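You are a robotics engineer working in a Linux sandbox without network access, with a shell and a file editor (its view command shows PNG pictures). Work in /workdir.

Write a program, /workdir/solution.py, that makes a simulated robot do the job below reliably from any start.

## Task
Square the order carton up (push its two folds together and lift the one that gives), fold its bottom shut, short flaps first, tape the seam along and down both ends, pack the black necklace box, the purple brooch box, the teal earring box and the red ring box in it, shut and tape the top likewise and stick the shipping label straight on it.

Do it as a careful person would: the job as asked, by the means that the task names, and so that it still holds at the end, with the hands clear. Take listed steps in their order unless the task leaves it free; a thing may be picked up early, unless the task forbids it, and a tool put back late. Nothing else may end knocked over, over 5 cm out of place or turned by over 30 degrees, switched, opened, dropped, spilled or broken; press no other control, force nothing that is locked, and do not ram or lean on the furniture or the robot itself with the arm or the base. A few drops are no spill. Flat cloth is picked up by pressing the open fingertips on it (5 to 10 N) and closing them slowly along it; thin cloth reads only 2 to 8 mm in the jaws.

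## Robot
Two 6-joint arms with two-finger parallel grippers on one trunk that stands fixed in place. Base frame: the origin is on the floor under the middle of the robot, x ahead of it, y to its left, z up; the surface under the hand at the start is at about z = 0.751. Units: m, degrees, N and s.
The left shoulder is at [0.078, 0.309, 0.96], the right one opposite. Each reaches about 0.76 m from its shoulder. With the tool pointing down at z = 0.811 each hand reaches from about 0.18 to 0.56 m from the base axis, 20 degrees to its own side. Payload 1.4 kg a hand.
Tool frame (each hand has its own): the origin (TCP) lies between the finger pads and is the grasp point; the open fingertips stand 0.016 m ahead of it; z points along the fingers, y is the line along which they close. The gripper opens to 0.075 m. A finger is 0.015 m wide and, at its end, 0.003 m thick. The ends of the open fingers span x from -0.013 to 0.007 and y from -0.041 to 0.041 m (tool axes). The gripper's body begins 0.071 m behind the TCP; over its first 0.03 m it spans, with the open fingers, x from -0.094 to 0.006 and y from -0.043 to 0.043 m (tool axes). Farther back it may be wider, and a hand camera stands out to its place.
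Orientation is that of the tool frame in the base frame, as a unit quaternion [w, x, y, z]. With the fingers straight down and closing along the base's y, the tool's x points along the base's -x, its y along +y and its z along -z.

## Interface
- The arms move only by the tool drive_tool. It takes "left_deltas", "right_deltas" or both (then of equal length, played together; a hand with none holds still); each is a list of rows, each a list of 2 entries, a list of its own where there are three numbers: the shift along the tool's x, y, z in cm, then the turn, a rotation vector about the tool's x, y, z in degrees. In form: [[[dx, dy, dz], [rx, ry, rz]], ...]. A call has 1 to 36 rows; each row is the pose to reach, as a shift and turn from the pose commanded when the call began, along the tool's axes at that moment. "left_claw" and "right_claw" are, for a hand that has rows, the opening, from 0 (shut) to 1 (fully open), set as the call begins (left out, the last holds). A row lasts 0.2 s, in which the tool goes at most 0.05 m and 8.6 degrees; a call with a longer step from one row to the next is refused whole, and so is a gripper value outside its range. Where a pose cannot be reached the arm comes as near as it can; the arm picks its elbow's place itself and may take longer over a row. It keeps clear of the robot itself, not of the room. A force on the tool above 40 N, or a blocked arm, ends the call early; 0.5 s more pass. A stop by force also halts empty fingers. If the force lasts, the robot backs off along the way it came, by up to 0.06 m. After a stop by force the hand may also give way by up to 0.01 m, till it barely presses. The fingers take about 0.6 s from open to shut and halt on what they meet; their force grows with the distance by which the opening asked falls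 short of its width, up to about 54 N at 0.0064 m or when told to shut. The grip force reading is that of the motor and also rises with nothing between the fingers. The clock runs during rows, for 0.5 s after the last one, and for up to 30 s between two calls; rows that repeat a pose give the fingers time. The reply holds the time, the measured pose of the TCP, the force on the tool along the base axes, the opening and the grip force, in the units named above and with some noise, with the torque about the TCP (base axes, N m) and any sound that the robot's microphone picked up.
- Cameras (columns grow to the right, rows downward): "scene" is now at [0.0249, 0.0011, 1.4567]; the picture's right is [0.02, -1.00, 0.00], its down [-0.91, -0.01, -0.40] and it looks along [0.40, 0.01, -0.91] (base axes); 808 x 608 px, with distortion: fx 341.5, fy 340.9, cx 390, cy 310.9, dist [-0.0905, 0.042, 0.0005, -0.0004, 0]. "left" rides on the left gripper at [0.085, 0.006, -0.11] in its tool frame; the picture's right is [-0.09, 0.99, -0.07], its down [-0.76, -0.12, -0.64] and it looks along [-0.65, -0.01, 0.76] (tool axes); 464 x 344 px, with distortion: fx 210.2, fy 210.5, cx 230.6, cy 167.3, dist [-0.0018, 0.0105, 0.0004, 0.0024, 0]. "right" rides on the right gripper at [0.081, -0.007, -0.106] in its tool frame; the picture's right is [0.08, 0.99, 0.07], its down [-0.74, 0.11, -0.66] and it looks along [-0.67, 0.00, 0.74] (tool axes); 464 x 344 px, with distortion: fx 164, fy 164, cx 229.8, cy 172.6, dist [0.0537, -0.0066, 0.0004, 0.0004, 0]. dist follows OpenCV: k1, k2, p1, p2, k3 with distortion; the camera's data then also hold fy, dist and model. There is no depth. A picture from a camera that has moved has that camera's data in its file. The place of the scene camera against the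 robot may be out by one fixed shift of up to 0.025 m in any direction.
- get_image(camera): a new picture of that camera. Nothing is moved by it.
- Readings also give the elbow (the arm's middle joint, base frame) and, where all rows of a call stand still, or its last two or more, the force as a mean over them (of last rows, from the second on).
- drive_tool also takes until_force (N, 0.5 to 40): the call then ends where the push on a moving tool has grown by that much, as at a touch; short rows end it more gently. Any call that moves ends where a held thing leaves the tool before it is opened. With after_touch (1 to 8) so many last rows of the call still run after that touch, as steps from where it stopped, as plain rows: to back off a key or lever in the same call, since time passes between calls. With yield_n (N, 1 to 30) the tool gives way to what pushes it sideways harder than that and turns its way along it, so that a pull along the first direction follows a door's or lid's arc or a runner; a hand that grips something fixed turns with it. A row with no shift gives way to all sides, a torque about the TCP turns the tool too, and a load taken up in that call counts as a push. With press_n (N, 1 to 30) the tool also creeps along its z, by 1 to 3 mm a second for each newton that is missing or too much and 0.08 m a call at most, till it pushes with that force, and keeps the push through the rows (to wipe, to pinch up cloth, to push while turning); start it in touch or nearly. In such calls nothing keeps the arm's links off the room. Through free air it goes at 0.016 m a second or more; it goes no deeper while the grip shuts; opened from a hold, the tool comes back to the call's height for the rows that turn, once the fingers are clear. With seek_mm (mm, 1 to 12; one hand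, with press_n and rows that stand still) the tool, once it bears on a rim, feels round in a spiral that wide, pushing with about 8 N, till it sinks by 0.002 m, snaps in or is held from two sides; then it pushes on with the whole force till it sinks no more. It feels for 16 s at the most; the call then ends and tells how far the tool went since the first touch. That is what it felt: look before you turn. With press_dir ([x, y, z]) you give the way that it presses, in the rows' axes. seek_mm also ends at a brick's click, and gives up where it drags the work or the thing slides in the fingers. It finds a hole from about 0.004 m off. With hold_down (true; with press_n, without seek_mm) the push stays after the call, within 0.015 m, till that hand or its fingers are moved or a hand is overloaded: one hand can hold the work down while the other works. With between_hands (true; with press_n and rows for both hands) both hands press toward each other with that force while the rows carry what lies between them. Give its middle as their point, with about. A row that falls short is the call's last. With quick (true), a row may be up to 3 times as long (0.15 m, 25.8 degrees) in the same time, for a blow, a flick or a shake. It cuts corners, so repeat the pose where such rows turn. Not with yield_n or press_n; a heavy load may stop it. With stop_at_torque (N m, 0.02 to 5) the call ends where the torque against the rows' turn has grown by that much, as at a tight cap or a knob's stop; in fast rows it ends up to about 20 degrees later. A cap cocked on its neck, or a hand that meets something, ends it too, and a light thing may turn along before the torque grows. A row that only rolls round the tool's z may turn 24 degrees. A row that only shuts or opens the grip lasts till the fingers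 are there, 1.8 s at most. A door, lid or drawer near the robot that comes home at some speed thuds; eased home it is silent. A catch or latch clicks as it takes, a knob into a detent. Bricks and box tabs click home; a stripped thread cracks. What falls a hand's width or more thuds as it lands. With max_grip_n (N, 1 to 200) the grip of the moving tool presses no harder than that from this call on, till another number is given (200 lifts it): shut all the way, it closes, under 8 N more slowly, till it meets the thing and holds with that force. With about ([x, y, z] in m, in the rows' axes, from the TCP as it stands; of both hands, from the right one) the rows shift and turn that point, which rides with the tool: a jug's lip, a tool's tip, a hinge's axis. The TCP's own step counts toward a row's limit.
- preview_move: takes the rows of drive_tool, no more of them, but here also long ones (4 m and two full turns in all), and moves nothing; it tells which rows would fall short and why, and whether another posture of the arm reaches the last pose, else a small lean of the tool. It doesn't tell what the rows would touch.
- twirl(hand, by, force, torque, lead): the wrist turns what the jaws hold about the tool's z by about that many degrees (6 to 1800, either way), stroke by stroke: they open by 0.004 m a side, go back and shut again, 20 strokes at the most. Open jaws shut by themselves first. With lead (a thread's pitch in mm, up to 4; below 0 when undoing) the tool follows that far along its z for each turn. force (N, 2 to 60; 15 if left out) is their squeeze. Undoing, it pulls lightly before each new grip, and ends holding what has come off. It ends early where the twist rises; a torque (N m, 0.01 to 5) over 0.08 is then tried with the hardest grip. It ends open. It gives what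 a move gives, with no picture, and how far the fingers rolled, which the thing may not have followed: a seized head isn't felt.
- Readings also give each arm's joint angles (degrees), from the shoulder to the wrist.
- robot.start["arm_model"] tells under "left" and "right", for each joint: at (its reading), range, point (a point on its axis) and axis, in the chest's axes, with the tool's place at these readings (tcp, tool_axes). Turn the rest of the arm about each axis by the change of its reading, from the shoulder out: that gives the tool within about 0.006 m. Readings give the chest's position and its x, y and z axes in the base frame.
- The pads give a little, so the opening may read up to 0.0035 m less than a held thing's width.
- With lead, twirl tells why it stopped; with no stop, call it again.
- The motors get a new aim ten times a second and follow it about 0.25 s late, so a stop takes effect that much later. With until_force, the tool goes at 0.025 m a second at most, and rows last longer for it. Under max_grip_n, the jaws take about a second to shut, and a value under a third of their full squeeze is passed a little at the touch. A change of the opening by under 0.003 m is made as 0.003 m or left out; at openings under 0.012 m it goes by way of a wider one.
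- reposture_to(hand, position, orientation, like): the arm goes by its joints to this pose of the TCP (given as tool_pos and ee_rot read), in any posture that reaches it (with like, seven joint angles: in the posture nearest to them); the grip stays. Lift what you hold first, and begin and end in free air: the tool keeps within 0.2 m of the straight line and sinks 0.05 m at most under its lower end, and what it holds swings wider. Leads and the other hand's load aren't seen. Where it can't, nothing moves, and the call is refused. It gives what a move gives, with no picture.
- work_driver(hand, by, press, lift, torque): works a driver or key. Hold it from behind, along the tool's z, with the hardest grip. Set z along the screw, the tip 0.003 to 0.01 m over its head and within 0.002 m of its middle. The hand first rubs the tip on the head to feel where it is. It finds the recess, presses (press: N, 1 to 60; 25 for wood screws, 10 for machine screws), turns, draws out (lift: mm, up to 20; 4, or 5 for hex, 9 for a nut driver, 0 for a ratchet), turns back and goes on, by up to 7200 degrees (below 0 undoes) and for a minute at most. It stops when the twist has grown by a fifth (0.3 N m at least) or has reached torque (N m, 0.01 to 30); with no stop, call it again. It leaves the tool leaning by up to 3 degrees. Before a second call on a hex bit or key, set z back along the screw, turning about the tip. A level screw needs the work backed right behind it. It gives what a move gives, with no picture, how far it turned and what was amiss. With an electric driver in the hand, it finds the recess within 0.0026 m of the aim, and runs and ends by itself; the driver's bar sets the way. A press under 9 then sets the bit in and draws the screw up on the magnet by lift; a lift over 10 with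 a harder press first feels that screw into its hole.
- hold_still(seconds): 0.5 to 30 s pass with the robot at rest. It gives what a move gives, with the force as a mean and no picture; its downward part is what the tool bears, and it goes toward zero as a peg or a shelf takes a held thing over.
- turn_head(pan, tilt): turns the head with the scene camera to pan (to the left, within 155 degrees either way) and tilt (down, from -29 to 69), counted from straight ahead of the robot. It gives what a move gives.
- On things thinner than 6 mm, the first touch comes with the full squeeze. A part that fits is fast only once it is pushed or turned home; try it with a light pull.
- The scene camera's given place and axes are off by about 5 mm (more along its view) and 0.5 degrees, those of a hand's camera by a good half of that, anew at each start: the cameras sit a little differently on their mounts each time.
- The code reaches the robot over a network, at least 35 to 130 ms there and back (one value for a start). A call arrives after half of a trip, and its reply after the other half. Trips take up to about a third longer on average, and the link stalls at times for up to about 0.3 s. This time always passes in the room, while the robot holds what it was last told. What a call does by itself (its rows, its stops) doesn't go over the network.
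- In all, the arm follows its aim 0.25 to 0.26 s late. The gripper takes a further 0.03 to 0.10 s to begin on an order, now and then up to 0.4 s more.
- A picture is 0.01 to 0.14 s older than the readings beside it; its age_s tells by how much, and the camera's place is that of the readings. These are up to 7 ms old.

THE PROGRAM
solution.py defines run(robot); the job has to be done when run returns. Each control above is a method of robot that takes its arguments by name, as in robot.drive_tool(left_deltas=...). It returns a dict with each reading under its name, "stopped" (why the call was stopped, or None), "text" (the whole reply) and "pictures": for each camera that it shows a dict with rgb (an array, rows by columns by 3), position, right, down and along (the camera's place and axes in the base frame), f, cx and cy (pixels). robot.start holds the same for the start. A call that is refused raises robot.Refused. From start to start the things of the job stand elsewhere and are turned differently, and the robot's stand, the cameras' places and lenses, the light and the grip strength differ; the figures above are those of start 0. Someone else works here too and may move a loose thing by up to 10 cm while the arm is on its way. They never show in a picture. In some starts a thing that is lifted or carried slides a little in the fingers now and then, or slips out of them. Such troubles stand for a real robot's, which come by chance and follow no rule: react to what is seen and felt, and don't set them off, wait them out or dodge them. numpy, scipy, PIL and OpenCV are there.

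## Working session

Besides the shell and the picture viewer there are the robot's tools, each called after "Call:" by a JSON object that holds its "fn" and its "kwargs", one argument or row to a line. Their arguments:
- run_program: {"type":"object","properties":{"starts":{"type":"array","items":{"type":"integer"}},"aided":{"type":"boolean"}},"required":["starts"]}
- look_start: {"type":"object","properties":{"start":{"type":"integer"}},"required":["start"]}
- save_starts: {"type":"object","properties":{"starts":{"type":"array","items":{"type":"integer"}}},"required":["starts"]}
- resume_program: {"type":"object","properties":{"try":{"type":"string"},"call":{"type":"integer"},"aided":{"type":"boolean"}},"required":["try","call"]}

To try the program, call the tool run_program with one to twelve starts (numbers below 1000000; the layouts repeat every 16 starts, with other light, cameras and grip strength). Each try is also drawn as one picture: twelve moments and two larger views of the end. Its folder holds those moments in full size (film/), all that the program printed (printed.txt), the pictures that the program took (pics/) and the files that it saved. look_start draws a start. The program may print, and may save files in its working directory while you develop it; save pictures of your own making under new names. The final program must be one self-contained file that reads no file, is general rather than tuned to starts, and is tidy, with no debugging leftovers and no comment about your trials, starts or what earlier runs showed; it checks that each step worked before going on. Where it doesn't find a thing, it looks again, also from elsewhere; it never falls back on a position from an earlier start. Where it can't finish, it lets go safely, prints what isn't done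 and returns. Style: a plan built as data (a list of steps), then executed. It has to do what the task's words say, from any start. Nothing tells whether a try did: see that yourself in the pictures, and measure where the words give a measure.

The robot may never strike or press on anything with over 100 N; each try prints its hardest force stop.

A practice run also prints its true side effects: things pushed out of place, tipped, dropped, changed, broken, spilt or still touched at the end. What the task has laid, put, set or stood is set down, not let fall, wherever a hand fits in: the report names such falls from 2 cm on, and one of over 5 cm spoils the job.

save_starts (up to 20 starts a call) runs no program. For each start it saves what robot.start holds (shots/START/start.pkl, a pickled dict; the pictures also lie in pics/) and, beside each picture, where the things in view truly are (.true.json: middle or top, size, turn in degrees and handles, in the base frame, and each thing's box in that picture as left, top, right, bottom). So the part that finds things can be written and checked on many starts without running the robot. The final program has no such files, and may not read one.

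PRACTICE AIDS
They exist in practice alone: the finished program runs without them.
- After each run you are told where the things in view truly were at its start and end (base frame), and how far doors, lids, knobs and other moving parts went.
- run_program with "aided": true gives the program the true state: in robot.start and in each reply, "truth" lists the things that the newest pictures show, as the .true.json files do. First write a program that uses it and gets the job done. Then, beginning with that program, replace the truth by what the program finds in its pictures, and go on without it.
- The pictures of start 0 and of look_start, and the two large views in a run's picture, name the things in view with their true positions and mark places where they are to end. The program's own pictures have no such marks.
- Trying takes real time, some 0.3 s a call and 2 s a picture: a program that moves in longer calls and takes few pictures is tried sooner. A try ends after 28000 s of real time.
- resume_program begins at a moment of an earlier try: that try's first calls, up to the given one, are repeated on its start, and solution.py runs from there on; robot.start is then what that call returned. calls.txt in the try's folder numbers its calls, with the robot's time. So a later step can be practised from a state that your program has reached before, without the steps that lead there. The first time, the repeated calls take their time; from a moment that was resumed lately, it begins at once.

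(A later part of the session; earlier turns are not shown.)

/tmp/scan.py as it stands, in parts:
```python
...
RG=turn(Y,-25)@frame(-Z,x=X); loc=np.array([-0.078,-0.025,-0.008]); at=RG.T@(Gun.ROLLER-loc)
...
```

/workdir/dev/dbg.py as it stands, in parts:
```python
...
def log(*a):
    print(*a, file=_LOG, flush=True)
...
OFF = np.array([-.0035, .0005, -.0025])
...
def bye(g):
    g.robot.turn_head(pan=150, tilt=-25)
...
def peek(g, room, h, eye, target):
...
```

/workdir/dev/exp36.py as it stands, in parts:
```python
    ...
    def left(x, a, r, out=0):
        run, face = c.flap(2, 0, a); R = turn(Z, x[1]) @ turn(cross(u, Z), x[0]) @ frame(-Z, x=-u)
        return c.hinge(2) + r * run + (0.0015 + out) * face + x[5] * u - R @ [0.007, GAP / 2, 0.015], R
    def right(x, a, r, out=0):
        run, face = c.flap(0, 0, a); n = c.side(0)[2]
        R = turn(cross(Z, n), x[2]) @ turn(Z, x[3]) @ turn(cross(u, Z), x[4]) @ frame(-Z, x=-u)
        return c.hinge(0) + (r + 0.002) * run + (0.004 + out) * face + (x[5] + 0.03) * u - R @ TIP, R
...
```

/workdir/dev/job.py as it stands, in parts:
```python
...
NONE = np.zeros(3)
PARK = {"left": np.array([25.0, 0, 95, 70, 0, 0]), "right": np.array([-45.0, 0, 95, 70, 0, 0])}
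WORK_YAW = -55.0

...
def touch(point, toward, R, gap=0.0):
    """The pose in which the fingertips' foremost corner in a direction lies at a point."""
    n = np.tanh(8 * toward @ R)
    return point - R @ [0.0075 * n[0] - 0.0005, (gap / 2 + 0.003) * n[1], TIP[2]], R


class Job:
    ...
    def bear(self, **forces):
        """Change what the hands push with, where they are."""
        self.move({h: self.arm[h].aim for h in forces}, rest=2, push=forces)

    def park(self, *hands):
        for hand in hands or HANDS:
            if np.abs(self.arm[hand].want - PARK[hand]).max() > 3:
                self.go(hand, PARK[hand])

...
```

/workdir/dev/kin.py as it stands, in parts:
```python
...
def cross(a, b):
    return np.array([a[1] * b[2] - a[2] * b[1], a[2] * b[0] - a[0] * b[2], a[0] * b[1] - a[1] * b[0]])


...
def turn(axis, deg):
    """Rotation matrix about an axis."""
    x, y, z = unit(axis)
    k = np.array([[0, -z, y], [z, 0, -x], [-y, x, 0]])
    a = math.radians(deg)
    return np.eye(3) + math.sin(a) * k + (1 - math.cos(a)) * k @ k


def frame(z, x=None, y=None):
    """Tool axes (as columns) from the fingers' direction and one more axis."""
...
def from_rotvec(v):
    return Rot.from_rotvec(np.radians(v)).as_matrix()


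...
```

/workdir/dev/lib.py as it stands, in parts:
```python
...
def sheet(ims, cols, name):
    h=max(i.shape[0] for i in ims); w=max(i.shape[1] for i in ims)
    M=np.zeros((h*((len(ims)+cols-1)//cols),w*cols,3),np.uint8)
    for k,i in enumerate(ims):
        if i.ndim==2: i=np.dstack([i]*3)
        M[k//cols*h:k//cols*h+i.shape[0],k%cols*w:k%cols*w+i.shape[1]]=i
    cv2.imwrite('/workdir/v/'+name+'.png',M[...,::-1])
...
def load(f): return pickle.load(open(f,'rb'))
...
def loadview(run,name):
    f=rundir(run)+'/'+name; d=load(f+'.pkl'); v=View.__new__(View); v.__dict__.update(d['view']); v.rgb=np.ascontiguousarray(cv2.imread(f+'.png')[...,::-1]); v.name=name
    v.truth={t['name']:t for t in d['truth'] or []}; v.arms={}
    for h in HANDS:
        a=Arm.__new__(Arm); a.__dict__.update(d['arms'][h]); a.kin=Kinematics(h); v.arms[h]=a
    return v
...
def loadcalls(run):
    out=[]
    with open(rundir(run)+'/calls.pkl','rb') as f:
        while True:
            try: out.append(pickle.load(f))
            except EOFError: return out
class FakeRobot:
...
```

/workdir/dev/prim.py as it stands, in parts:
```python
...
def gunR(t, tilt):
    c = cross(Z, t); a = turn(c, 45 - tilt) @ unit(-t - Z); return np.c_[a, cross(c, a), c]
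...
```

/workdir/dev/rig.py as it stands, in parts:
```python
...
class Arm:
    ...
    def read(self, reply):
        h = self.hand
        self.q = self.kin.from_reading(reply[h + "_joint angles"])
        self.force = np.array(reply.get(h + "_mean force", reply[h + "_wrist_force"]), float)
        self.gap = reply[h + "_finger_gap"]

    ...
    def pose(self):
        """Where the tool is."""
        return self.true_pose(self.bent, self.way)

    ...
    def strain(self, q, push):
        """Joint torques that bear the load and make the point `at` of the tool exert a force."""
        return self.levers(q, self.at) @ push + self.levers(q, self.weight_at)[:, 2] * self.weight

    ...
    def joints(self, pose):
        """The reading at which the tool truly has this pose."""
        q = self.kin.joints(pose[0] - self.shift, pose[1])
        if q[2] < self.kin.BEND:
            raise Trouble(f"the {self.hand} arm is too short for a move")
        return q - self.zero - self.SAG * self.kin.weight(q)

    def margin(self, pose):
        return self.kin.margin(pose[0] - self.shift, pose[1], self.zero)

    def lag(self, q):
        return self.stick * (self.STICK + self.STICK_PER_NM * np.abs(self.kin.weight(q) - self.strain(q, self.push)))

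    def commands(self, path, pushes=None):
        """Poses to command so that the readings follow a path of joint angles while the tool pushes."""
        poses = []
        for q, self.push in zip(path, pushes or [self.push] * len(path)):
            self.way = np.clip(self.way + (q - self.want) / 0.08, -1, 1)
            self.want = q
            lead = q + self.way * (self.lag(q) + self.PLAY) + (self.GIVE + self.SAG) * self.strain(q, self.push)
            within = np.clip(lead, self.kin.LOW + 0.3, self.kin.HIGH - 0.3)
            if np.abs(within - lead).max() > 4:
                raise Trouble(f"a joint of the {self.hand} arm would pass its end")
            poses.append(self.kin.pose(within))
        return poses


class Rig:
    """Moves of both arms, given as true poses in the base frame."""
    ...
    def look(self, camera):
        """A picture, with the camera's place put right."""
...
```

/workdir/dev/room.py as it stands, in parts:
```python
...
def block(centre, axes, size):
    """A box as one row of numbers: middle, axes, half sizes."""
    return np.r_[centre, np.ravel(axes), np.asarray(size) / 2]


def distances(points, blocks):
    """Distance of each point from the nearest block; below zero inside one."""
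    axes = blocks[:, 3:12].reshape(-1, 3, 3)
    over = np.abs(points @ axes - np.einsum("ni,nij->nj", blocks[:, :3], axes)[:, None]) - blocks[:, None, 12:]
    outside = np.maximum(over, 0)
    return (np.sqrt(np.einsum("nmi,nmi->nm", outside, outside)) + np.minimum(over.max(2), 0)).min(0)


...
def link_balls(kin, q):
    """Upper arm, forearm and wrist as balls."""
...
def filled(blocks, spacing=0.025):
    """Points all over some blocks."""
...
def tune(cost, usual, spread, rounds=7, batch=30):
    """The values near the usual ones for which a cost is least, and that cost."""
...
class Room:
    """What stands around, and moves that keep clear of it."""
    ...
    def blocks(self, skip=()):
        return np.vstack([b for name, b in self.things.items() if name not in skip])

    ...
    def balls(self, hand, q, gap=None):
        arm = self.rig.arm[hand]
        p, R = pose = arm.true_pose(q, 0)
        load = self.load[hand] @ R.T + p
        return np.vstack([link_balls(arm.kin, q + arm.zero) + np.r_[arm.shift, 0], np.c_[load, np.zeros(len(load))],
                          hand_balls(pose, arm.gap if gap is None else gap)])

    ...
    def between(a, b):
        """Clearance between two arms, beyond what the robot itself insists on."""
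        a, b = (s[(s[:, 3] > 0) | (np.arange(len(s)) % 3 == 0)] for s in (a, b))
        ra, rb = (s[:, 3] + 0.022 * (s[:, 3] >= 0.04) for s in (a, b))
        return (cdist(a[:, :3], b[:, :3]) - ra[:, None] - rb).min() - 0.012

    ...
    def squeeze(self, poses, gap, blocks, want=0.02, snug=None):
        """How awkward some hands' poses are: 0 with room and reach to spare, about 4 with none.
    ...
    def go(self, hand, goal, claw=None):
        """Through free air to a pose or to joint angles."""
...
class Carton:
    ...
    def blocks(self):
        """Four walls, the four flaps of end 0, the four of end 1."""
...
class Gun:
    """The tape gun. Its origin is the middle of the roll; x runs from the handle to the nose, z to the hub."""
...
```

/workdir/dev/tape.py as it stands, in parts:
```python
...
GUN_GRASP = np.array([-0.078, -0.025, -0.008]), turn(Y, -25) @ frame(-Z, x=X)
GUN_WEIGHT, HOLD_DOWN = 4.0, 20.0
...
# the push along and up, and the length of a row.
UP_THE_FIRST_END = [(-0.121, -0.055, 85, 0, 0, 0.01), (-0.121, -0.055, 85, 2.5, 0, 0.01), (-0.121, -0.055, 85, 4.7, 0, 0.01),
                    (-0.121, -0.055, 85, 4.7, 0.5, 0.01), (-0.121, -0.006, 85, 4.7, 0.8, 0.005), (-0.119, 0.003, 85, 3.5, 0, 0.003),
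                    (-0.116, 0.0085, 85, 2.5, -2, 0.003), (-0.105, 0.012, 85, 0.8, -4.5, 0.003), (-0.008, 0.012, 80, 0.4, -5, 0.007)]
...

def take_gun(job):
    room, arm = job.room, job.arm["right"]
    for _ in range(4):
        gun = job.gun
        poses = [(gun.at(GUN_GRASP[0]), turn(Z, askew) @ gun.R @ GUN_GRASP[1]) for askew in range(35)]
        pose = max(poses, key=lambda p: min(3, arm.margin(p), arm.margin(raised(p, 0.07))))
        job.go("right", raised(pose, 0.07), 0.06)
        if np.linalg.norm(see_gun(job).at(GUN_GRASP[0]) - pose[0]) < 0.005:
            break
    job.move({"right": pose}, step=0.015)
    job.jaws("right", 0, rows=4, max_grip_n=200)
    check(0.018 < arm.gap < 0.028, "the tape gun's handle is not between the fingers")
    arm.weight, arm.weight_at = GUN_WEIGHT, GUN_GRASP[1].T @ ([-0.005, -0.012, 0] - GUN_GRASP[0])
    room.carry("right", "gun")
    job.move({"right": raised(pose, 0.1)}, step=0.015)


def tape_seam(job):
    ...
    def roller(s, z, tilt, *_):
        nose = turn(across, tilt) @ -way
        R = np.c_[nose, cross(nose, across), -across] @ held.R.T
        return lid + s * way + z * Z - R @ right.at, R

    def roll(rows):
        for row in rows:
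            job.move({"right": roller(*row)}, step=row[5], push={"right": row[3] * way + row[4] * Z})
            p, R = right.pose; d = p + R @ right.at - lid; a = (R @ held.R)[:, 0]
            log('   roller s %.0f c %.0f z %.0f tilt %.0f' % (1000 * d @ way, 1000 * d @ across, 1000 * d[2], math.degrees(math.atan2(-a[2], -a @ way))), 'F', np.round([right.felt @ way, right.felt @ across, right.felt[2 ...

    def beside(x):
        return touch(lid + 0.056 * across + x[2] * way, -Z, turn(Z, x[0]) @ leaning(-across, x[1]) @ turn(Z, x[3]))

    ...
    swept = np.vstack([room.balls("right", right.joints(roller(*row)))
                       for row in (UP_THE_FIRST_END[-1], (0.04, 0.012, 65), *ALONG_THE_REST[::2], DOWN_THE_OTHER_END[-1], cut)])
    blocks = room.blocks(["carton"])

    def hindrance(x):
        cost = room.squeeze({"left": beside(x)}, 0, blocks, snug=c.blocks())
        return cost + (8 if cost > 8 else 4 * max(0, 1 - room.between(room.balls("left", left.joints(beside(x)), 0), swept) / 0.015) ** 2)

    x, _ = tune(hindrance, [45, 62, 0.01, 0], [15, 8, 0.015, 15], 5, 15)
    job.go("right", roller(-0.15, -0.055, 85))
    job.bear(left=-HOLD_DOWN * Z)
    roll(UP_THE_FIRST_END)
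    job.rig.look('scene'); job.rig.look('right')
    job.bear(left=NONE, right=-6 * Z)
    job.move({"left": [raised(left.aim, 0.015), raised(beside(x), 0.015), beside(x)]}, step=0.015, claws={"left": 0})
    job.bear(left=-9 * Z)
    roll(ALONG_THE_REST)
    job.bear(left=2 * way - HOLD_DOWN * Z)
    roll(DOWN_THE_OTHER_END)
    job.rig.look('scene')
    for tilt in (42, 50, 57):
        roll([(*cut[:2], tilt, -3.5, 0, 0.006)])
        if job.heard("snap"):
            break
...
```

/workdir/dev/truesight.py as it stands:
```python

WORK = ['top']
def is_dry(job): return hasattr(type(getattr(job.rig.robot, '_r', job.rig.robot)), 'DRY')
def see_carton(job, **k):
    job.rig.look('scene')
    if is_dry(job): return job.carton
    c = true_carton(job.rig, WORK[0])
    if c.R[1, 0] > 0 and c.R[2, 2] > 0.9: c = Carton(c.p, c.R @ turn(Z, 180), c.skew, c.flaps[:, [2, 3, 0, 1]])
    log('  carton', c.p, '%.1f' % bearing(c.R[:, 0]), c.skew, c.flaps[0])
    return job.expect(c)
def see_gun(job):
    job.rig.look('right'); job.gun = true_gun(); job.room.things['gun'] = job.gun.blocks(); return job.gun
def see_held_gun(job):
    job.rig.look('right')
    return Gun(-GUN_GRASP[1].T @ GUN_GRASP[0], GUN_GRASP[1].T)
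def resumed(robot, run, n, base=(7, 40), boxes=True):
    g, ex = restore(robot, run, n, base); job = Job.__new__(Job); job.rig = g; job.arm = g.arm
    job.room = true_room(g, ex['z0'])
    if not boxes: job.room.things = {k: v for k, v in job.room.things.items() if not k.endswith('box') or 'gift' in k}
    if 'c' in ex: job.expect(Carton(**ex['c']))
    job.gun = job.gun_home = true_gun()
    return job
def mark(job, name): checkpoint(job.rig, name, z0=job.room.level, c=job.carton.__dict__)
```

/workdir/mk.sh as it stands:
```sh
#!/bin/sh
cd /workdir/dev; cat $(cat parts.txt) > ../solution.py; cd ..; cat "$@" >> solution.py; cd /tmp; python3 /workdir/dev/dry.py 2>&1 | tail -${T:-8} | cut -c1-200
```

```bash
cd /workdir && sed -i 's/s\[:, 3\] + 0.022 \*/s[:, 3] + 0.03 */' dev/room.py && sed -i 's/WORK_YAW = -55.0/WORK_YAW = -50.0/' dev/job.py && python3 - <<'EOF'
s=open('dev/tape.py').read()
s=s.replace('tune(hindrance, [45, 62, 0.01, 0], [15, 8, 0.015, 15], 5, 15)','tune(hindrance, [40, 72, 0.025, 0], [12, 6, 0.01, 15], 5, 15)')
s=s.replace('''    job.go("right", roller(-0.15, -0.055, 85))
    job.bear(left=-HOLD_DOWN * Z)
    roll(UP_THE_FIRST_END)
    job.rig.look('scene'); job.rig.look('right')
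''','''    if not SKIP:
      job.go("right", roller(-0.15, -0.055, 85))
      job.bear(left=-HOLD_DOWN * Z)
      roll(UP_THE_FIRST_END)
''')
open('dev/tape.py','w').write(s)
EOF
cat > dev/exp37.py <<'EOF'
SKIP = 1
def run(robot):
    job = resumed(robot, 53, 374, base=(53, 357), boxes=False)
    job.gun_home = Gun(np.array([0.559, -0.454, 0.774]) + OFF + turn(Z, 34) @ [0.039, 0.008, 0], turn(Z, 34))
    h = Gun(-GUN_GRASP[1].T @ GUN_GRASP[0], GUN_GRASP[1].T); job.room.load['right'] = filled(h.blocks()); del job.room.things['gun']
    try:
      for f, a in ((tape_seam, ()), (put_gun_back, ())):
        t = time.process_time(); f(job, *a); mark(job, f.__name__ + ' %.1f' % (time.process_time() - t))
      c = see_carton(job); u = c.R[:, 0]
      peek(job.rig, job.room, 'right', c.p + 0.22 * u + 0.15 * Z, c.p + 0.1 * u); job.park('right')
      peek(job.rig, job.room, 'left', c.p - 0.22 * u + 0.15 * Z, c.p - 0.1 * u); job.park('left'); mark(job, 'seen')
    except Trouble as e: log('TROUBLE', e)
    bye(job.rig)
EOF
T=100 ./mk.sh dev/job.py dev/flaps.py dev/tape.py dev/truesight.py dev/exp37.py | grep -v roller
```

```text
  tune tape_seam [52 77 0.041 -16] 0.1 
  tune peek [-27 56 70 76 47 109] 6.8 
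peek [-26.6    56.474  69.778  76.172  46.669 109.276] 6.845451010905251
  tune peek [-31 37 112 -7 -39 -89] 0.6 
peek [-31.069  36.991 112.454  -7.462 -38.838 -88.539] 0.5985967788069994
dry ok: 41 calls, 62 s
```

Call:
{"fn": "resume_program", "kwargs": {
  "try": "053_start3",
  "call": 374,
  "aided": true
}}

```text
start 3: the program ran to its end; ended at 622 s after 9 calls; force stops 0; side effects: order carton back top is still touched; order gun is still touched; picture: runs/054_start3/film.png
truly, at the start (base frame, m): order carton middle [0.466, -0.13, 0.746], turned -87.0 degrees; black necklace box middle [0.392, 0.201, 0.759], turned -120.0 degrees; order carton inside top [0.424, -0.132, 0.82], turned -87.0 degrees; purple brooch box middle [0.351, 0.082, 0.761], turned -90.0 degrees; teal earring box middle [0.457, 0.096, 0.76], turned -101.0 degrees; red ring box middle [0.498, 0.204, 0.765], turned -83.0 degrees; shipping label middle [0.595, 0.101, 0.82], turned -95.0 degrees; order carton left bottom flap middle [0.384, -0.101, 0.752], turned to 0.0 degrees (shut 90.0, open 0.0); order carton front bottom flap middle [0.382, -0.133, 0.746], turned to 0.0 degrees (shut 90.0, open 0.0); order carton left wall middle [0.465, -0.097, 0.752], turned to 2.0 degrees (shut 90.0, open 0.0); order carton back bottom flap middle [0.389, -0.278, 0.755], turned to 0.0 degrees (shut 90.0, open 0.0); order carton back wall middle [0.473, -0.274, 0.755], turned to 178.0 degrees (shut 90.0, open 0.0); order carton left top flap middle [0.545, -0.093, 0.752], turned to 0.0 degrees (shut 90.0, open 0.0); order carton front top flap middle [0.55, -0.126, 0.746], turned to 0.0 degrees (shut 90.0, open 0.0); order carton back top flap middle [0.557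, -0.271, 0.755], turned to 0.0 degrees (shut 90.0, open 0.0); label feeder middle [0.621, 0.098, 0.782], turned -95.0 degrees
truly, at the end (base frame, m): shipping label middle [0.592, 0.126, 0.82], turned -123.0 degrees; red tape gun middle [0.341, -0.021, 0.959], turned -55.0 degrees; label feeder middle [0.621, 0.098, 0.782], turned -95.0 degrees; label printer middle [0.89, -0.081, 0.787], turned -90.0 degrees
truly, parts that move: order carton left bottom flap turns from 90 (shut) to 0 (open) degrees: 0 at the start, 0 to 89.9 on the way, 89.7 at the end; order carton front bottom flap turns from 90 (shut) to 0 (open) degrees: 0 at the start, 0 to 0 on the way, 0 at the end; order carton left wall turns from 90 (shut) to 0 (open) degrees: 2 at the start, 2 to 89.7 on the way, 89.7 at the end; order carton back bottom flap turns from 90 (shut) to 0 (open) degrees: 0 at the start, 0 to 90.2 on the way, 90 at the end; order carton back wall turns from 90 (shut) to 0 (open) degrees: 178 at the start, 90.3 to 178 on the way, 90.3 at the end; order carton left top flap turns from 90 (shut) to 0 (open) degrees: 0 at the start, 0 to 90 on the way, 90 at the end; order carton front top flap turns from 90 (shut) to 0 (open) degrees: 0 at the start, 0 to 90.3 on the way, 90.3 at the end; order carton back top flap turns from 90 (shut) to 0 (open) degrees: 0 at the start, 0 to 90.3 on the way, 90.3 at the end
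```

```bash
cd /workdir && ./lg 200 190 | grep -v -E '^#.*g[0-9.]+ *$' | sed -E 's/ gun\[.*//'
```

```text
/workdir/runs/054_start3/
PIC 375r C[0.395,-0.244,0.794] y124 t90 ftf=90
  tune tape_seam [52 77 0.041 -16] 0.1 
#377 t=608 l[473 -121 850] e[-3 2 -1] f[0 0 0] g0.0 
#378 t=610 l[474 -122 851] e[-2 2 -1] f[0 0 -9] g0.0 
#379 t=614 r[352 -41 1006] e[-1 -2 -4] f[-1 0 -4] g22.0 heard: rip, rip, rip
   roller s 92 c -4 z 9 tilt 47 F [ 0.7 -0.2 -4. ]
#380 t=617 r[328 -2 976] e[-3 5 -14] f[-2 0 1] g22.0 
   roller s 119 c 0 z -6 tilt 40 F [ 1.2 -1.6  1.5]
#381 t=619 r[320 9 977] e[5 -7 -5] f[-10 2 10] g22.0 right hand out of reach, approached as far as the arm can: row 6 (row 6: the arm would meet the other arm; short by 0.006 m and 1.0 degre
#382 t=620 r[317 12 966] e[-3 2 -12] f[0 0 -1] g22.0 
TROUBLE a move was stopped (out of reach)
```

```bash
cd /workdir && grep '#381' runs/054_*/log.txt | cut -c1-400; python3 - <<'EOF'
exec(open('/workdir/dev/lib.py').read())
g=Rig(FakeRobot(3)); room=Room(g,0.743)
for run,row in ((53,2),(54,5)):
  C={c['n']:c for c in loadcalls(run)}
  p,R=C[380]['arms']['right']['sent']; K=g.arm['right'].kin; ql=g.arm['left'].kin.joints(*C[380]['arms']['left']['sent'])
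  d,r=C[381]['call']['right_deltas'][row]; qr=K.joints(p+R@d/100,R@from_rotvec(r)); print(ql,qr)
  a,b=room.balls('left',ql,0),room.balls('right',qr,0.022); D=cdist(a[:,:3],b[:,:3])-a[:,3:]-b[:,3]; i,j=np.unravel_index(D.argmin(),D.shape); P=K.pose(qr); print(D.min(),i,a[i],j,(b[j,:3]-P[0])@P[1], room.between(a,b))
  print((a[3:12,:3]-P[0])@P[1])
EOF
```

```text
#381 t=619 r[320 9 977] e[5 -7 -5] f[-10 2 10] g22.0 right hand out of reach, approached as far as the arm can: row 6 (row 6: the arm would meet the other arm; short by 0.006 m and 1.0 degrees) gun[0.343,-0.023,0.97] y-55 t90
[-33.658  66.932  62.678   8.79  -51.811  10.015] [ 62.612  -2.385 131.945 -15.242 -44.822 -30.489]
0.03635662570119449 6 [0.356 0.103 1.065 0.044] 22 [-0.092  0.034 -0.051] -0.005450248680973702
[[-0.173  0.092 -0.041]
 [-0.186  0.035 -0.031]
 [-0.16   0.033 -0.007]
 [-0.134  0.032  0.016]
 [-0.108  0.03   0.04 ]
 [-0.082  0.029  0.063]
 [-0.056  0.027  0.087]
 [-0.031  0.026  0.11 ]
 [-0.005  0.024  0.134]]
[-31.403  58.723  86.846 -18.334 -57.978   7.627] [ 72.048   8.286 128.058 -24.302 -58.697 -38.917]
0.03756267885232955 5 [0.329 0.136 1.102 0.044] 192 [-0.093 -0.027 -0.051] -0.004437321147670457
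[[-0.185  0.012 -0.044]
 [-0.177 -0.04  -0.015]
 [-0.153 -0.026  0.005]
 [-0.128 -0.011  0.025]
 [-0.103  0.003  0.045]
 [-0.078  0.018  0.065]
 [-0.053  0.032  0.084]
 [-0.028  0.047  0.104]
 [-0.003  0.061  0.124]]
```

```bash
cd /workdir && python3 - <<'EOF'
s=open('dev/rig.py').read()
s=s.replace('''    def commands(self, path, pushes=None):''','''    def ahead(self, q, push):
        """The joint angles to command so that the soft joints come to q while the tool pushes."""
        return q + (self.GIVE + self.SAG) * self.strain(q, push)

    def commands(self, path, pushes=None):''')
s=s.replace('''lead = q + self.way * (self.lag(q) + self.PLAY) + (self.GIVE + self.SAG) * self.strain(q, self.push)''','''lead = self.ahead(q, self.push) + self.way * (self.lag(q) + self.PLAY)''')
open('dev/rig.py','w').write(s)
EOF
cat > /tmp/scan3.py <<'EOF'
exec(open('/tmp/scan.py').read().split("if __name__")[0])
tune=_tune
L=g.arm['left']; A.at=at; A.weight=4; A.weight_at=RG.T@([-0.005,-0.012,0]-loc)
T0=float(sys.argv[1])
K2=[(-0.02,0.012,75,0,-5),(0.04,0.012,55,0,-5),(0.095,0.012,T0+5,0,-4),(0.126,0.005,T0,0,0),(0.121,-0.012,T0,0,0),(0.121,-0.012,T0,-5,0),(0.121,-0.068,T0,-5,0),(0.121,-0.068,52,-3.5,0),(0.14,-0.06,52,0,0)]
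def shapes(x,y,yaw,h,K):
    t=-turn(Z,yaw)@X; top=np.array([x,y,z0+h]); M=[];B=[];C=[]
    for s,z,tilt,ft,fz in K:
        R=gunR(t,tilt)@RG; pose=top+s*t+z*Z-R@at,R
        m=A.margin(pose); M.append(m)
        if m<0: return m,None,None
        q=A.joints(pose); b=room.balls('right',q,0.022); C.append((distances(b[:,:3],room.blocks(['table']))-b[:,3]).min())
        b=room.balls('right',A.ahead(q,ft*t+fz*Z),0.022)
        B.append(b[(b[:,3]>0)|(np.arange(len(b))%2==0)]+[0,0,0,1e-6])
    return min(M),B,min(C)
for h in (0.097,0.17):
    for yaw in (-40,-45,-50,-55):
        out=[]
        for x in (0.44,0.48):
          for y in (-0.28,-0.22,-0.16):
            m2,B,cl=shapes(x,y,yaw,h,K2)
            if B is None: out.append('%22s'%'-'); continue
            B1,B2=np.vstack(B[:5]),np.vstack(B[5:8])
            u=turn(Z,yaw)@X; n=cross(Z,u); top=np.array([x,y,z0+h]); lane=np.array([block(top+0.15*Z,turn(Z,yaw),[0.7,0.06,0.3])])
            def side(p):
                R=turn(Z,p[0])@turn(cross(-n,Z),p[1])@frame(-Z,x=n)@turn(Z,p[2])
                return touch(top+0.056*n-0.035*u,-Z,R)
            def parts(p):
                P=side(p); m=L.margin(P)
                if m<=0: return m,-1,-1
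                q=L.joints(P); b=room.balls('left',q,0)
                return m,min(room.between(link_balls(L.kin,L.ahead(q,-f*Z)),BB) for f,BB in ((6,B1),(18,B2))),(distances(b[:,:3],np.vstack([room.blocks(),lane]))-b[:,3]).min()
            def cost(p):
                m,a,b=parts(p); return 4*max(0,1-m/12)**2+(50 if m<=0 else 4*max(0,1-a/0.025)**2+4*max(0,1-b/0.016)**2)
            p,k=tune(cost,[45,70,0],[25,12,20],4,12); m,a,b=parts(p)
            out.append('m%2.0f c%3.0f a%3.0f (%2.0f %2.0f)'%(min(m,m2),1000*cl,1000*a,p[0],p[1]))
        print(T0,h,yaw,'|'.join(out),flush=True)
EOF
python3 /tmp/scan3.py 30 > /tmp/a.txt & python3 /tmp/scan3.py 18 | grep 0.17; wait; cat /tmp/a.txt
```

```text
18.0 0.17 -40 m 1 c  8 a 62 (45 70)|m14 c  8 a 55 (45 70)|m25 c  8 a 47 (45 70)|m 1 c 27 a 58 (45 70)|m14 c 27 a 50 (45 70)|m25 c 27 a 43 (45 70)
18.0 0.17 -45 m 8 c 12 a 52 (45 70)|m22 c 12 a 45 (45 70)|m23 c 12 a 34 (45 70)|m 9 c 39 a 47 (45 70)|m22 c 39 a 38 (45 70)|m29 c 39 a 24 (53 75)
18.0 0.17 -50 m15 c 16 a 40 (45 70)|m21 c 16 a 26 (45 70)|m21 c 16 a  9 (55 83)|m17 c 43 a 36 (45 88)|m22 c 43 a 14 (41 83)|m26 c 43 a -2 (57 80)
18.0 0.17 -55 m21 c 22 a 22 (45 86)|m20 c 22 a  4 (57 85)|m14 c 22 a-15 (42 83)|m19 c 46 a  7 (52 89)|m26 c 46 a -8 (57 85)|m 8 c 46 a-35 (39 85)
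30.0 0.097 -40                      -|m10 c -4 a 54 (45 70)|m21 c -4 a 45 (45 70)|                     -|m11 c 17 a 46 (45 70)|m24 c 17 a 38 (45 70)
30.0 0.097 -45 m 3 c  2 a 50 (45 70)|m16 c  2 a 43 (45 70)|m27 c  2 a 36 (45 70)|m 6 c 21 a 41 (45 70)|m19 c 21 a 34 (45 70)|m30 c 21 a 28 (45 70)
30.0 0.097 -50 m11 c 10 a 38 (45 70)|m21 c 10 a 33 (45 70)|m27 c 10 a 22 (48 72)|m13 c 25 a 27 (49 72)|m25 c 25 a 23 (46 78)|m23 c 25 a  6 (45 78)
30.0 0.097 -55 m16 c 19 a 23 (49 72)|m27 c 19 a 14 (49 77)|m25 c 19 a -1 (52 78)|m11 c 28 a 11 (41 80)|m24 c 28 a -2 (49 80)|m 8 c 28 a-22 (38 85)
30.0 0.17 -40 m 5 c 39 a 62 (45 70)|m16 c 39 a 54 (45 70)|m28 c 39 a 44 (45 70)|m 6 c 62 a 55 (45 70)|m17 c 62 a 46 (45 70)|m29 c 62 a 36 (45 70)
30.0 0.17 -45 m11 c 41 a 51 (45 70)|m22 c 41 a 42 (45 70)|m30 c 41 a 33 (45 70)|m12 c 65 a 42 (45 70)|m23 c 65 a 34 (45 70)|m33 c 65 a 22 (49 77)
30.0 0.17 -50 m17 c 43 a 38 (45 70)|m26 c 43 a 28 (45 70)|m27 c 43 a 12 (49 84)|m19 c 70 a 26 (57 85)|m17 c 70 a 21 (38 95)|m18 c 70 a -1 (42 83)
30.0 0.17 -55 m22 c 48 a 23 (48 80)|m27 c 48 a  8 (50 80)|m14 c 48 a-11 (42 83)|m10 c 77 a 17 (38 89)|m 7 c 77 a 13 (45 103)|m 2 c 77 a-21 (36 95)
```

```bash
cd /workdir && sed -i 's/WORK_YAW = -50.0/WORK_YAW = -46.0/' dev/job.py && python3 - <<'EOF'
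s=open('dev/tape.py').read()
a=s.index('UP_THE_FIRST_END = '); b=s.index('def take_gun')
s=s[:a]+'''UP_THE_FIRST_END = [(-0.121, -0.062, 85, 0, 0, 0.01), (-0.121, -0.06, 85, 2.5, 0.3, 0.001), (-0.121, -0.056, 85, 4.7, 0.5, 0.001),
                    (-0.121, -0.05, 85, 4.7, 0.5, 0.003), (-0.121, -0.04, 85, 4.7, 0.5, 0.003), (-0.121, -0.025, 85, 4.7, 0.5, 0.003),
                    (-0.121, -0.008, 85, 4.7, 0.5, 0.005), (-0.121, -0.005, 85, 0.5, 0.5, 0.001), (-0.122, 0.014, 85, 0, 0.8, 0.005),
                    (-0.099, 0.014, 85, 0.4, 0, 0.005), (-0.096, 0.011, 85, 0.4, -4.8, 0.001), (-0.008, 0.011, 80, 0.4, -5.2, 0.007)]
ALONG_THE_REST = [(0.097, 0.011, 42, 0.3, -5, 0.01), (0.1, 0.011, 41, 0.3, -0.5, 0.002), (0.126, 0.014, 36, 0.5, 0, 0.006),
                  (0.126, -0.012, 33, 0, -0.5, 0.006)]
DOWN_THE_OTHER_END = [(0.12, -0.012, 33, -5, -0.3, 0.0015), (0.12, -0.068, 33, -5, -0.6, 0.005)]


'''+s[b:]
s=s.replace('''    if not SKIP:
      job.go("right", roller(-0.15, -0.055, 85))
      job.bear(left=-HOLD_DOWN * Z)
      roll(UP_THE_FIRST_END)
''','''    job.go("right", roller(-0.15, -0.062, 85))
    job.bear(left=-HOLD_DOWN * Z)
    roll(UP_THE_FIRST_END)
''')
a=s.index('    swept = '); b=s.index('    x, _ = tune(hindrance')
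s=s[:a]+'''    swept = [room.balls("right", right.ahead(right.joints(roller(*row)), NONE)) for row in (*ALONG_THE_REST, cut)]
    blocks = np.vstack([room.blocks(["carton"]), block(lid + 0.15 * Z, c.R, [0.7, 0.05, 0.3])])

    def hindrance(x):
        cost = room.squeeze({"left": beside(x)}, 0, blocks, snug=c.blocks())
        if cost > 8:
            return cost + 8
        arm = link_balls(left.kin, left.ahead(left.joints(beside(x)), -14 * Z))
        return cost + 4 * max(0, 1 - min(room.between(arm, balls) for balls in swept) / 0.02) ** 2

'''+s[b:]
s=s.replace('[40, 72, 0.025, 0], [12, 6, 0.01, 15]','[45, 70, 0.03, 0], [12, 6, 0.004, 15]').replace('job.bear(left=-9 * Z)','job.bear(left=-7 * Z)')
open('dev/tape.py','w').write(s)
EOF
cat > dev/exp37.py <<'EOF'
def run(robot):
    job = resumed(robot, 51, 313, boxes=False)
    try:
      for f, a in ((shift_carton, ([0.475, -0.21], WORK_YAW)), (fold_short_flaps, ()), (trap_short_flaps, ()), (fold_long_flaps, ()), (take_gun, ()), (tape_seam, ()), (put_gun_back, ())):
        t = time.process_time(); f(job, *a); mark(job, f.__name__ + ' %.1f' % (time.process_time() - t))
      c = see_carton(job); u = c.R[:, 0]
      peek(job.rig, job.room, 'right', c.p + 0.2 * u + 0.15 * Z - 0.04 * c.R[:, 1], c.p + 0.1 * u); job.park('right')
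      peek(job.rig, job.room, 'left', c.p - 0.22 * u + 0.15 * Z, c.p - 0.1 * u); job.park('left'); mark(job, 'seen')
    except Trouble as e: log('TROUBLE', e)
    bye(job.rig)
EOF
T=100 ./mk.sh dev/job.py dev/flaps.py dev/tape.py dev/truesight.py dev/exp37.py | grep -v roller
```

```text
  tune shift_carton [55 0.002] 0.0 
  tune shift_carton [3 -0.002] 0.0 
  tune shift_carton [-35 0.031] 0.0 
  tune fold_short_flaps [38 0 0 -5 0 0 0] 0.0 
  tune fold_short_flaps [7 31 -92 -3 -14 -10 -0.017] 0.7 3:rsnug7@137
  tune trap_short_flaps [79 -0.078 0.011 22] 2.6 0:rm3 1:rsnug8@100
  tune fold_long_flaps [42 0.514 -5 50 55 -7] 0.0 
  (check: the tape gun's handle is not between the fingers)
  tune tape_seam [45 70 0.03 0] 0.0 
  tune peek [-0.141 37 74 60 14 -109] 11.0 
peek [  -0.141   37.19    73.782   59.949   14.201 -109.068] 10.991653533369899
  tune peek [-35 36 118 -19 -31 -102] 0.7 
peek [ -35.486   35.895  117.719  -19.187  -31.197 -101.899] 0.67895933274432
dry ok: 109 calls, 179 s
```

Call:
{"fn": "resume_program", "kwargs": {
  "try": "051_start3",
  "call": 313,
  "aided": true
}}

```text
start 3: the program ran to its end; ended at 689 s after 109 calls; force stops 0; side effects: none; picture: runs/055_start3/film.png
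truly, at the start (base frame, m): order carton middle [0.466, -0.13, 0.746], turned -87.0 degrees; black necklace box middle [0.392, 0.201, 0.759], turned -120.0 degrees; order carton inside top [0.424, -0.132, 0.82], turned -87.0 degrees; purple brooch box middle [0.351, 0.082, 0.761], turned -90.0 degrees; teal earring box middle [0.457, 0.096, 0.76], turned -101.0 degrees; red ring box middle [0.498, 0.204, 0.765], turned -83.0 degrees; shipping label middle [0.595, 0.101, 0.82], turned -95.0 degrees; order carton left bottom flap middle [0.384, -0.101, 0.752], turned to 0.0 degrees (shut 90.0, open 0.0); order carton front bottom flap middle [0.382, -0.133, 0.746], turned to 0.0 degrees (shut 90.0, open 0.0); order carton left wall middle [0.465, -0.097, 0.752], turned to 2.0 degrees (shut 90.0, open 0.0); order carton back bottom flap middle [0.389, -0.278, 0.755], turned to 0.0 degrees (shut 90.0, open 0.0); order carton back wall middle [0.473, -0.274, 0.755], turned to 178.0 degrees (shut 90.0, open 0.0); order carton left top flap middle [0.545, -0.093, 0.752], turned to 0.0 degrees (shut 90.0, open 0.0); order carton front top flap middle [0.55, -0.126, 0.746], turned to 0.0 degrees (shut 90.0, open 0.0); order carton back top flap middle [0.557, -0.271, 0.755], turned to 0.0 degrees (shut 90.0, open 0.0); label feeder middle [0.621, 0.098, 0.782], turned -95.0 degrees
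truly, at the end (base frame, m): order carton middle [0.412, -0.261, 0.794], turned 132.0 degrees; teal earring box middle [0.522, -0.234, 0.766], turned -140.0 degrees; red ring box middle [0.487, -0.278, 0.771], turned 130.0 degrees; order carton front top flap middle [0.434, -0.242, 0.864], turned to 52.7 degrees (shut 90.0, open 0.0); order carton left top flap middle [0.513, -0.263, 0.84], turned to 87.3 degrees (shut 90.0, open 0.0); red tape gun middle [0.568, -0.452, 0.774], turned 33.0 degrees; order carton left wall middle [0.538, -0.291, 0.794], turned to 89.7 degrees (shut 90.0, open 0.0); order carton right top flap middle [0.42, -0.16, 0.84], turned to 87.3 degrees (shut 90.0, open 0.0); order carton back top flap middle [0.5, -0.181, 0.863], turned to 52.9 degrees (shut 90.0, open 0.0)
truly, parts that move: order carton left bottom flap turns from 90 (shut) to 0 (open) degrees: 0 at the start, 0 to 90 on the way, 89.8 at the end; order carton front bottom flap turns from 90 (shut) to 0 (open) degrees: 0 at the start, 0 to 90.3 on the way, 90.3 at the end; order carton left wall turns from 90 (shut) to 0 (open) degrees: 2 at the start, 2 to 89.7 on the way, 89.7 at the end; order carton back bottom flap turns from 90 (shut) to 0 (open) degrees: 0 at the start, 0 to 90.3 on the way, 90 at the end; order carton back wall turns from 90 (shut) to 0 (open) degrees: 178 at the start, 90.3 to 178 on the way, 90.3 at the end; order carton left top flap turns from 90 (shut) to 0 (open) degrees: 0 at the start, -0.5 to 128.5 on the way, 87.3 at the end; order carton front top flap turns from 90 (shut) to 0 (open) degrees: 0 at the start, -1.5 to 90.3 on the way, 52.7 at the end; order carton back top flap turns from 90 (shut) to 0 (open) degrees: 0 at the start,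 -0.9 to 90.3 on the way, 52.9 at the end
```

```bash
cd /workdir && ./lg 300 210 | grep -E 'carton|CHECK|TROUB|roller|heard|stop|reach|PIC .*[lr]( |$)' | sed -E 's/ (gun|C)\[.*//; s/^(#[0-9]+) .* heard/\1 heard/; s/ +/ /g'
```

```text
 tune shift_carton [55 0.002] 0.0 
 tune shift_carton [3 -0.002] 0.0 
 tune shift_carton [-35 0.031] 0.0 
 carton [ 0.467 -0.213 0.791] -47.9 92.7 [ 0.5 -0.5 -0.1 1.2]
CHECKPOINT shift_carton 0.6 321
 carton [ 0.466 -0.212 0.791] -48.1 92.7 [ 0.3 66.4 -0.1 71.1]
CHECKPOINT fold_short_flaps 1.5 330
 carton [ 0.464 -0.21 0.791] -48.0 90.3 [ 0.3 84.6 32.7 85.2]
CHECKPOINT trap_short_flaps 1.1 345
 carton [ 0.463 -0.211 0.791] -48.1 90.3 [90.3 90. 90.3 90. ]
CHECKPOINT fold_long_flaps 1.2 365
PIC 367r 
CHECKPOINT take_gun 0.1 370
PIC 371r 
 roller s -120 c -4 z -64 tilt 85 F [-0. 0.4 0.6]
 roller s -120 c -3 z -62 tilt 85 F [ 2.6 -0.2 1.2]
 roller s -119 c -1 z -59 tilt 85 F [ 4.8 -0.7 1.5]
 roller s -119 c -1 z -53 tilt 85 F [ 4.8 -0.7 1.4]
 roller s -119 c -1 z -42 tilt 85 F [ 4.8 -0.8 1.4]
 roller s -119 c -1 z -29 tilt 86 F [ 4.8 -0.7 1.5]
 roller s -119 c -1 z -11 tilt 85 F [ 4.9 -0.9 1.5]
 roller s -119 c -2 z -9 tilt 85 F [ 0.6 -0.3 1.2]
 roller s -122 c -0 z 17 tilt 85 F [ 0.1 -0.1 1.1]
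 roller s -94 c 0 z 13 tilt 86 F [ 0.1 0. -0.2]
 roller s -94 c 2 z 14 tilt 85 F [ 0.1 0.4 -5.8]
 roller s -15 c 3 z 14 tilt 79 F [ 0.8 -0.3 -5.1]
 roller s 92 c -4 z 13 tilt 41 F [-0.1 0.8 -6. ]
 roller s 96 c -2 z 13 tilt 40 F [ 0.7 -0.1 -0.8]
 roller s 130 c 1 z 10 tilt 36 F [0.2 0. 0.5]
 roller s 128 c -2 z -18 tilt 33 F [-0. 0.5 1. ]
 roller s 122 c -1 z -13 tilt 33 F [-6.9 1.8 -1.2]
 roller s 124 c 2 z -70 tilt 33 F [-5.9 0.7 -0.7]
 roller s 123 c 1 z -71 tilt 42 F [-3.9 -0.1 -0.2]
 roller s 123 c 7 z -63 tilt 49 F [-4.9 1. -3.1]
 roller s 126 c 17 z -56 tilt 57 F [-5.2 1.4 -4.2]
 roller s 152 c -2 z -63 tilt 57 F [-0.5 0.3 -0.6]
 roller s 162 c -0 z 47 tilt 57 F [ 0.3 -0.8 0.8]
CHECKPOINT tape_seam 0.8 403
PIC 404r rw=90
PIC 410r 
CHECKPOINT put_gun_back 1.0 412
 carton [ 0.463 -0.211 0.791] -48.1 90.3 [52.7 87.3 52.9 87.3]
PIC 416r rbf=90
PIC 420l 
CHECKPOINT seen 421
```

```bash
cd /workdir && grep -E '^#(36[6-9]|37[0-9]|38[45]|39[56])' runs/055_*/log.txt | cut -c1-150; grep -E '^#(35[89]|36[0-9])' runs/053_*/log.txt | cut -c1-150;  cp runs/053_*/363r.png /tmp/a.png; python3 - <<'EOF'
exec(open('/workdir/dev/lib.py').read())
sheet([np.ascontiguousarray(loadview(r,n).rgb[::-1,::-1]) for r,n in ((53,'359r'),(53,'363r'),(55,'371r'),(55,'410r'))],4,'m')
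EOF
```

```text
#366 t=592 r[529 -489 831] e[-3 1 -3] f[0 0 0] g60.2  
#368 t=594 r[531 -489 765] e[-2 1 1] f[0 0 0] g60.2  gun[0.56,-0.454,0.775] y34 t1
#369 t=596 r[533 -490 767] e[0 0 3] f[0 0 0] g21.7  gun[0.561,-0.45,0.775] y34 t1
#370 t=597 r[534 -489 862] e[1 0 -1] f[-1 0 1] g21.7  gun[0.561,-0.448,0.871] y34 t1
#372 t=603 r[578 -330 956] e[-3 0 -5] f[1 0 -1] g21.7  gun[0.599,-0.339,0.921] y-2 t95
#373 t=604 l[422 -167 854] e[-4 -1 0] f[0 0 -21] g40.0  gun[0.6,-0.339,0.922] y-3 t95
#374 t=605 r[561 -310 959] e[-1 -1 -2] f[0 0 1] g21.7  gun[0.582,-0.319,0.923] y-6 t95
#375 t=606 r[561 -309 961] e[-1 0 -3] f[-2 2 1] g21.7  gun[0.582,-0.319,0.925] y-7 t95
#376 t=607 r[561 -308 965] e[-1 1 -3] f[-4 3 1] g21.7  gun[0.582,-0.318,0.928] y-7 t95
#377 t=608 r[561 -308 971] e[-1 0 -3] f[-4 3 1] g21.7  gun[0.582,-0.318,0.934] y-7 t95
#378 t=610 r[561 -308 981] e[-1 0 -3] f[-4 3 1] g21.7  gun[0.582,-0.318,0.944] y-7 t95
#379 t=611 r[562 -308 995] e[0 0 -4] f[-4 3 2] g21.7  gun[0.582,-0.318,0.958] y-7 t95
#384 t=618 r[545 -289 1037] e[0 1 3] f[0 0 -6] g21.7  gun[0.566,-0.298,1.001] y-1 t96
#385 t=622 r[479 -215 1039] e[3 -2 4] f[-1 0 -5] g21.7  gun[0.503,-0.226,1.004] y-22 t96
#395 t=642 r[298 -15 897] e[-2 3 -2] f[4 -4 -1] g21.7  gun[0.338,-0.042,0.889] y-41 t93
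#358 t=578 r[529 -487 831] e[-3 3 -3] f[-1 0 1] g59.7  
#360 t=580 r[533 -488 767] e[0 2 3] f[0 0 0] g59.7  gun[0.559,-0.454,0.774] y35 t1
#361 t=582 r[535 -489 767] e[3 0 3] f[-1 0 0] g22.0  gun[0.558,-0.452,0.775] y34 t2
#362 t=584 r[534 -488 864] e[2 1 0] f[-1 0 1] g22.0  gun[0.557,-0.451,0.872] y34 t1
#364 t=589 r[551 -334 963] e[-2 2 -5] f[0 0 0] g22.0  gun[0.56,-0.351,0.933] y-60 t90
#365 t=591 l[417 -151 855] e[-3 -1 0] f[0 0 -21] g40.0  gun[0.561,-0.351,0.934] y-58 t90
#366 t=592 r[537 -312 967] e[0 0 -1] f[0 0 1] g22.0  gun[0.547,-0.33,0.937] y-57 t90
#367 t=592 r[537 -311 968] e[0 0 0] f[-1 2 0] g22.0  gun[0.546,-0.33,0.937] y-56 t90
#368 t=593 r[537 -311 968] e[0 1 -1] f[-3 3 1] g22.0 heard: rip gun[0.546,-0.329,0.937] y-55 t90
#369 t=594 r[536 -311 968] e[0 1 -1] f[-3 3 1] g22.0  
```

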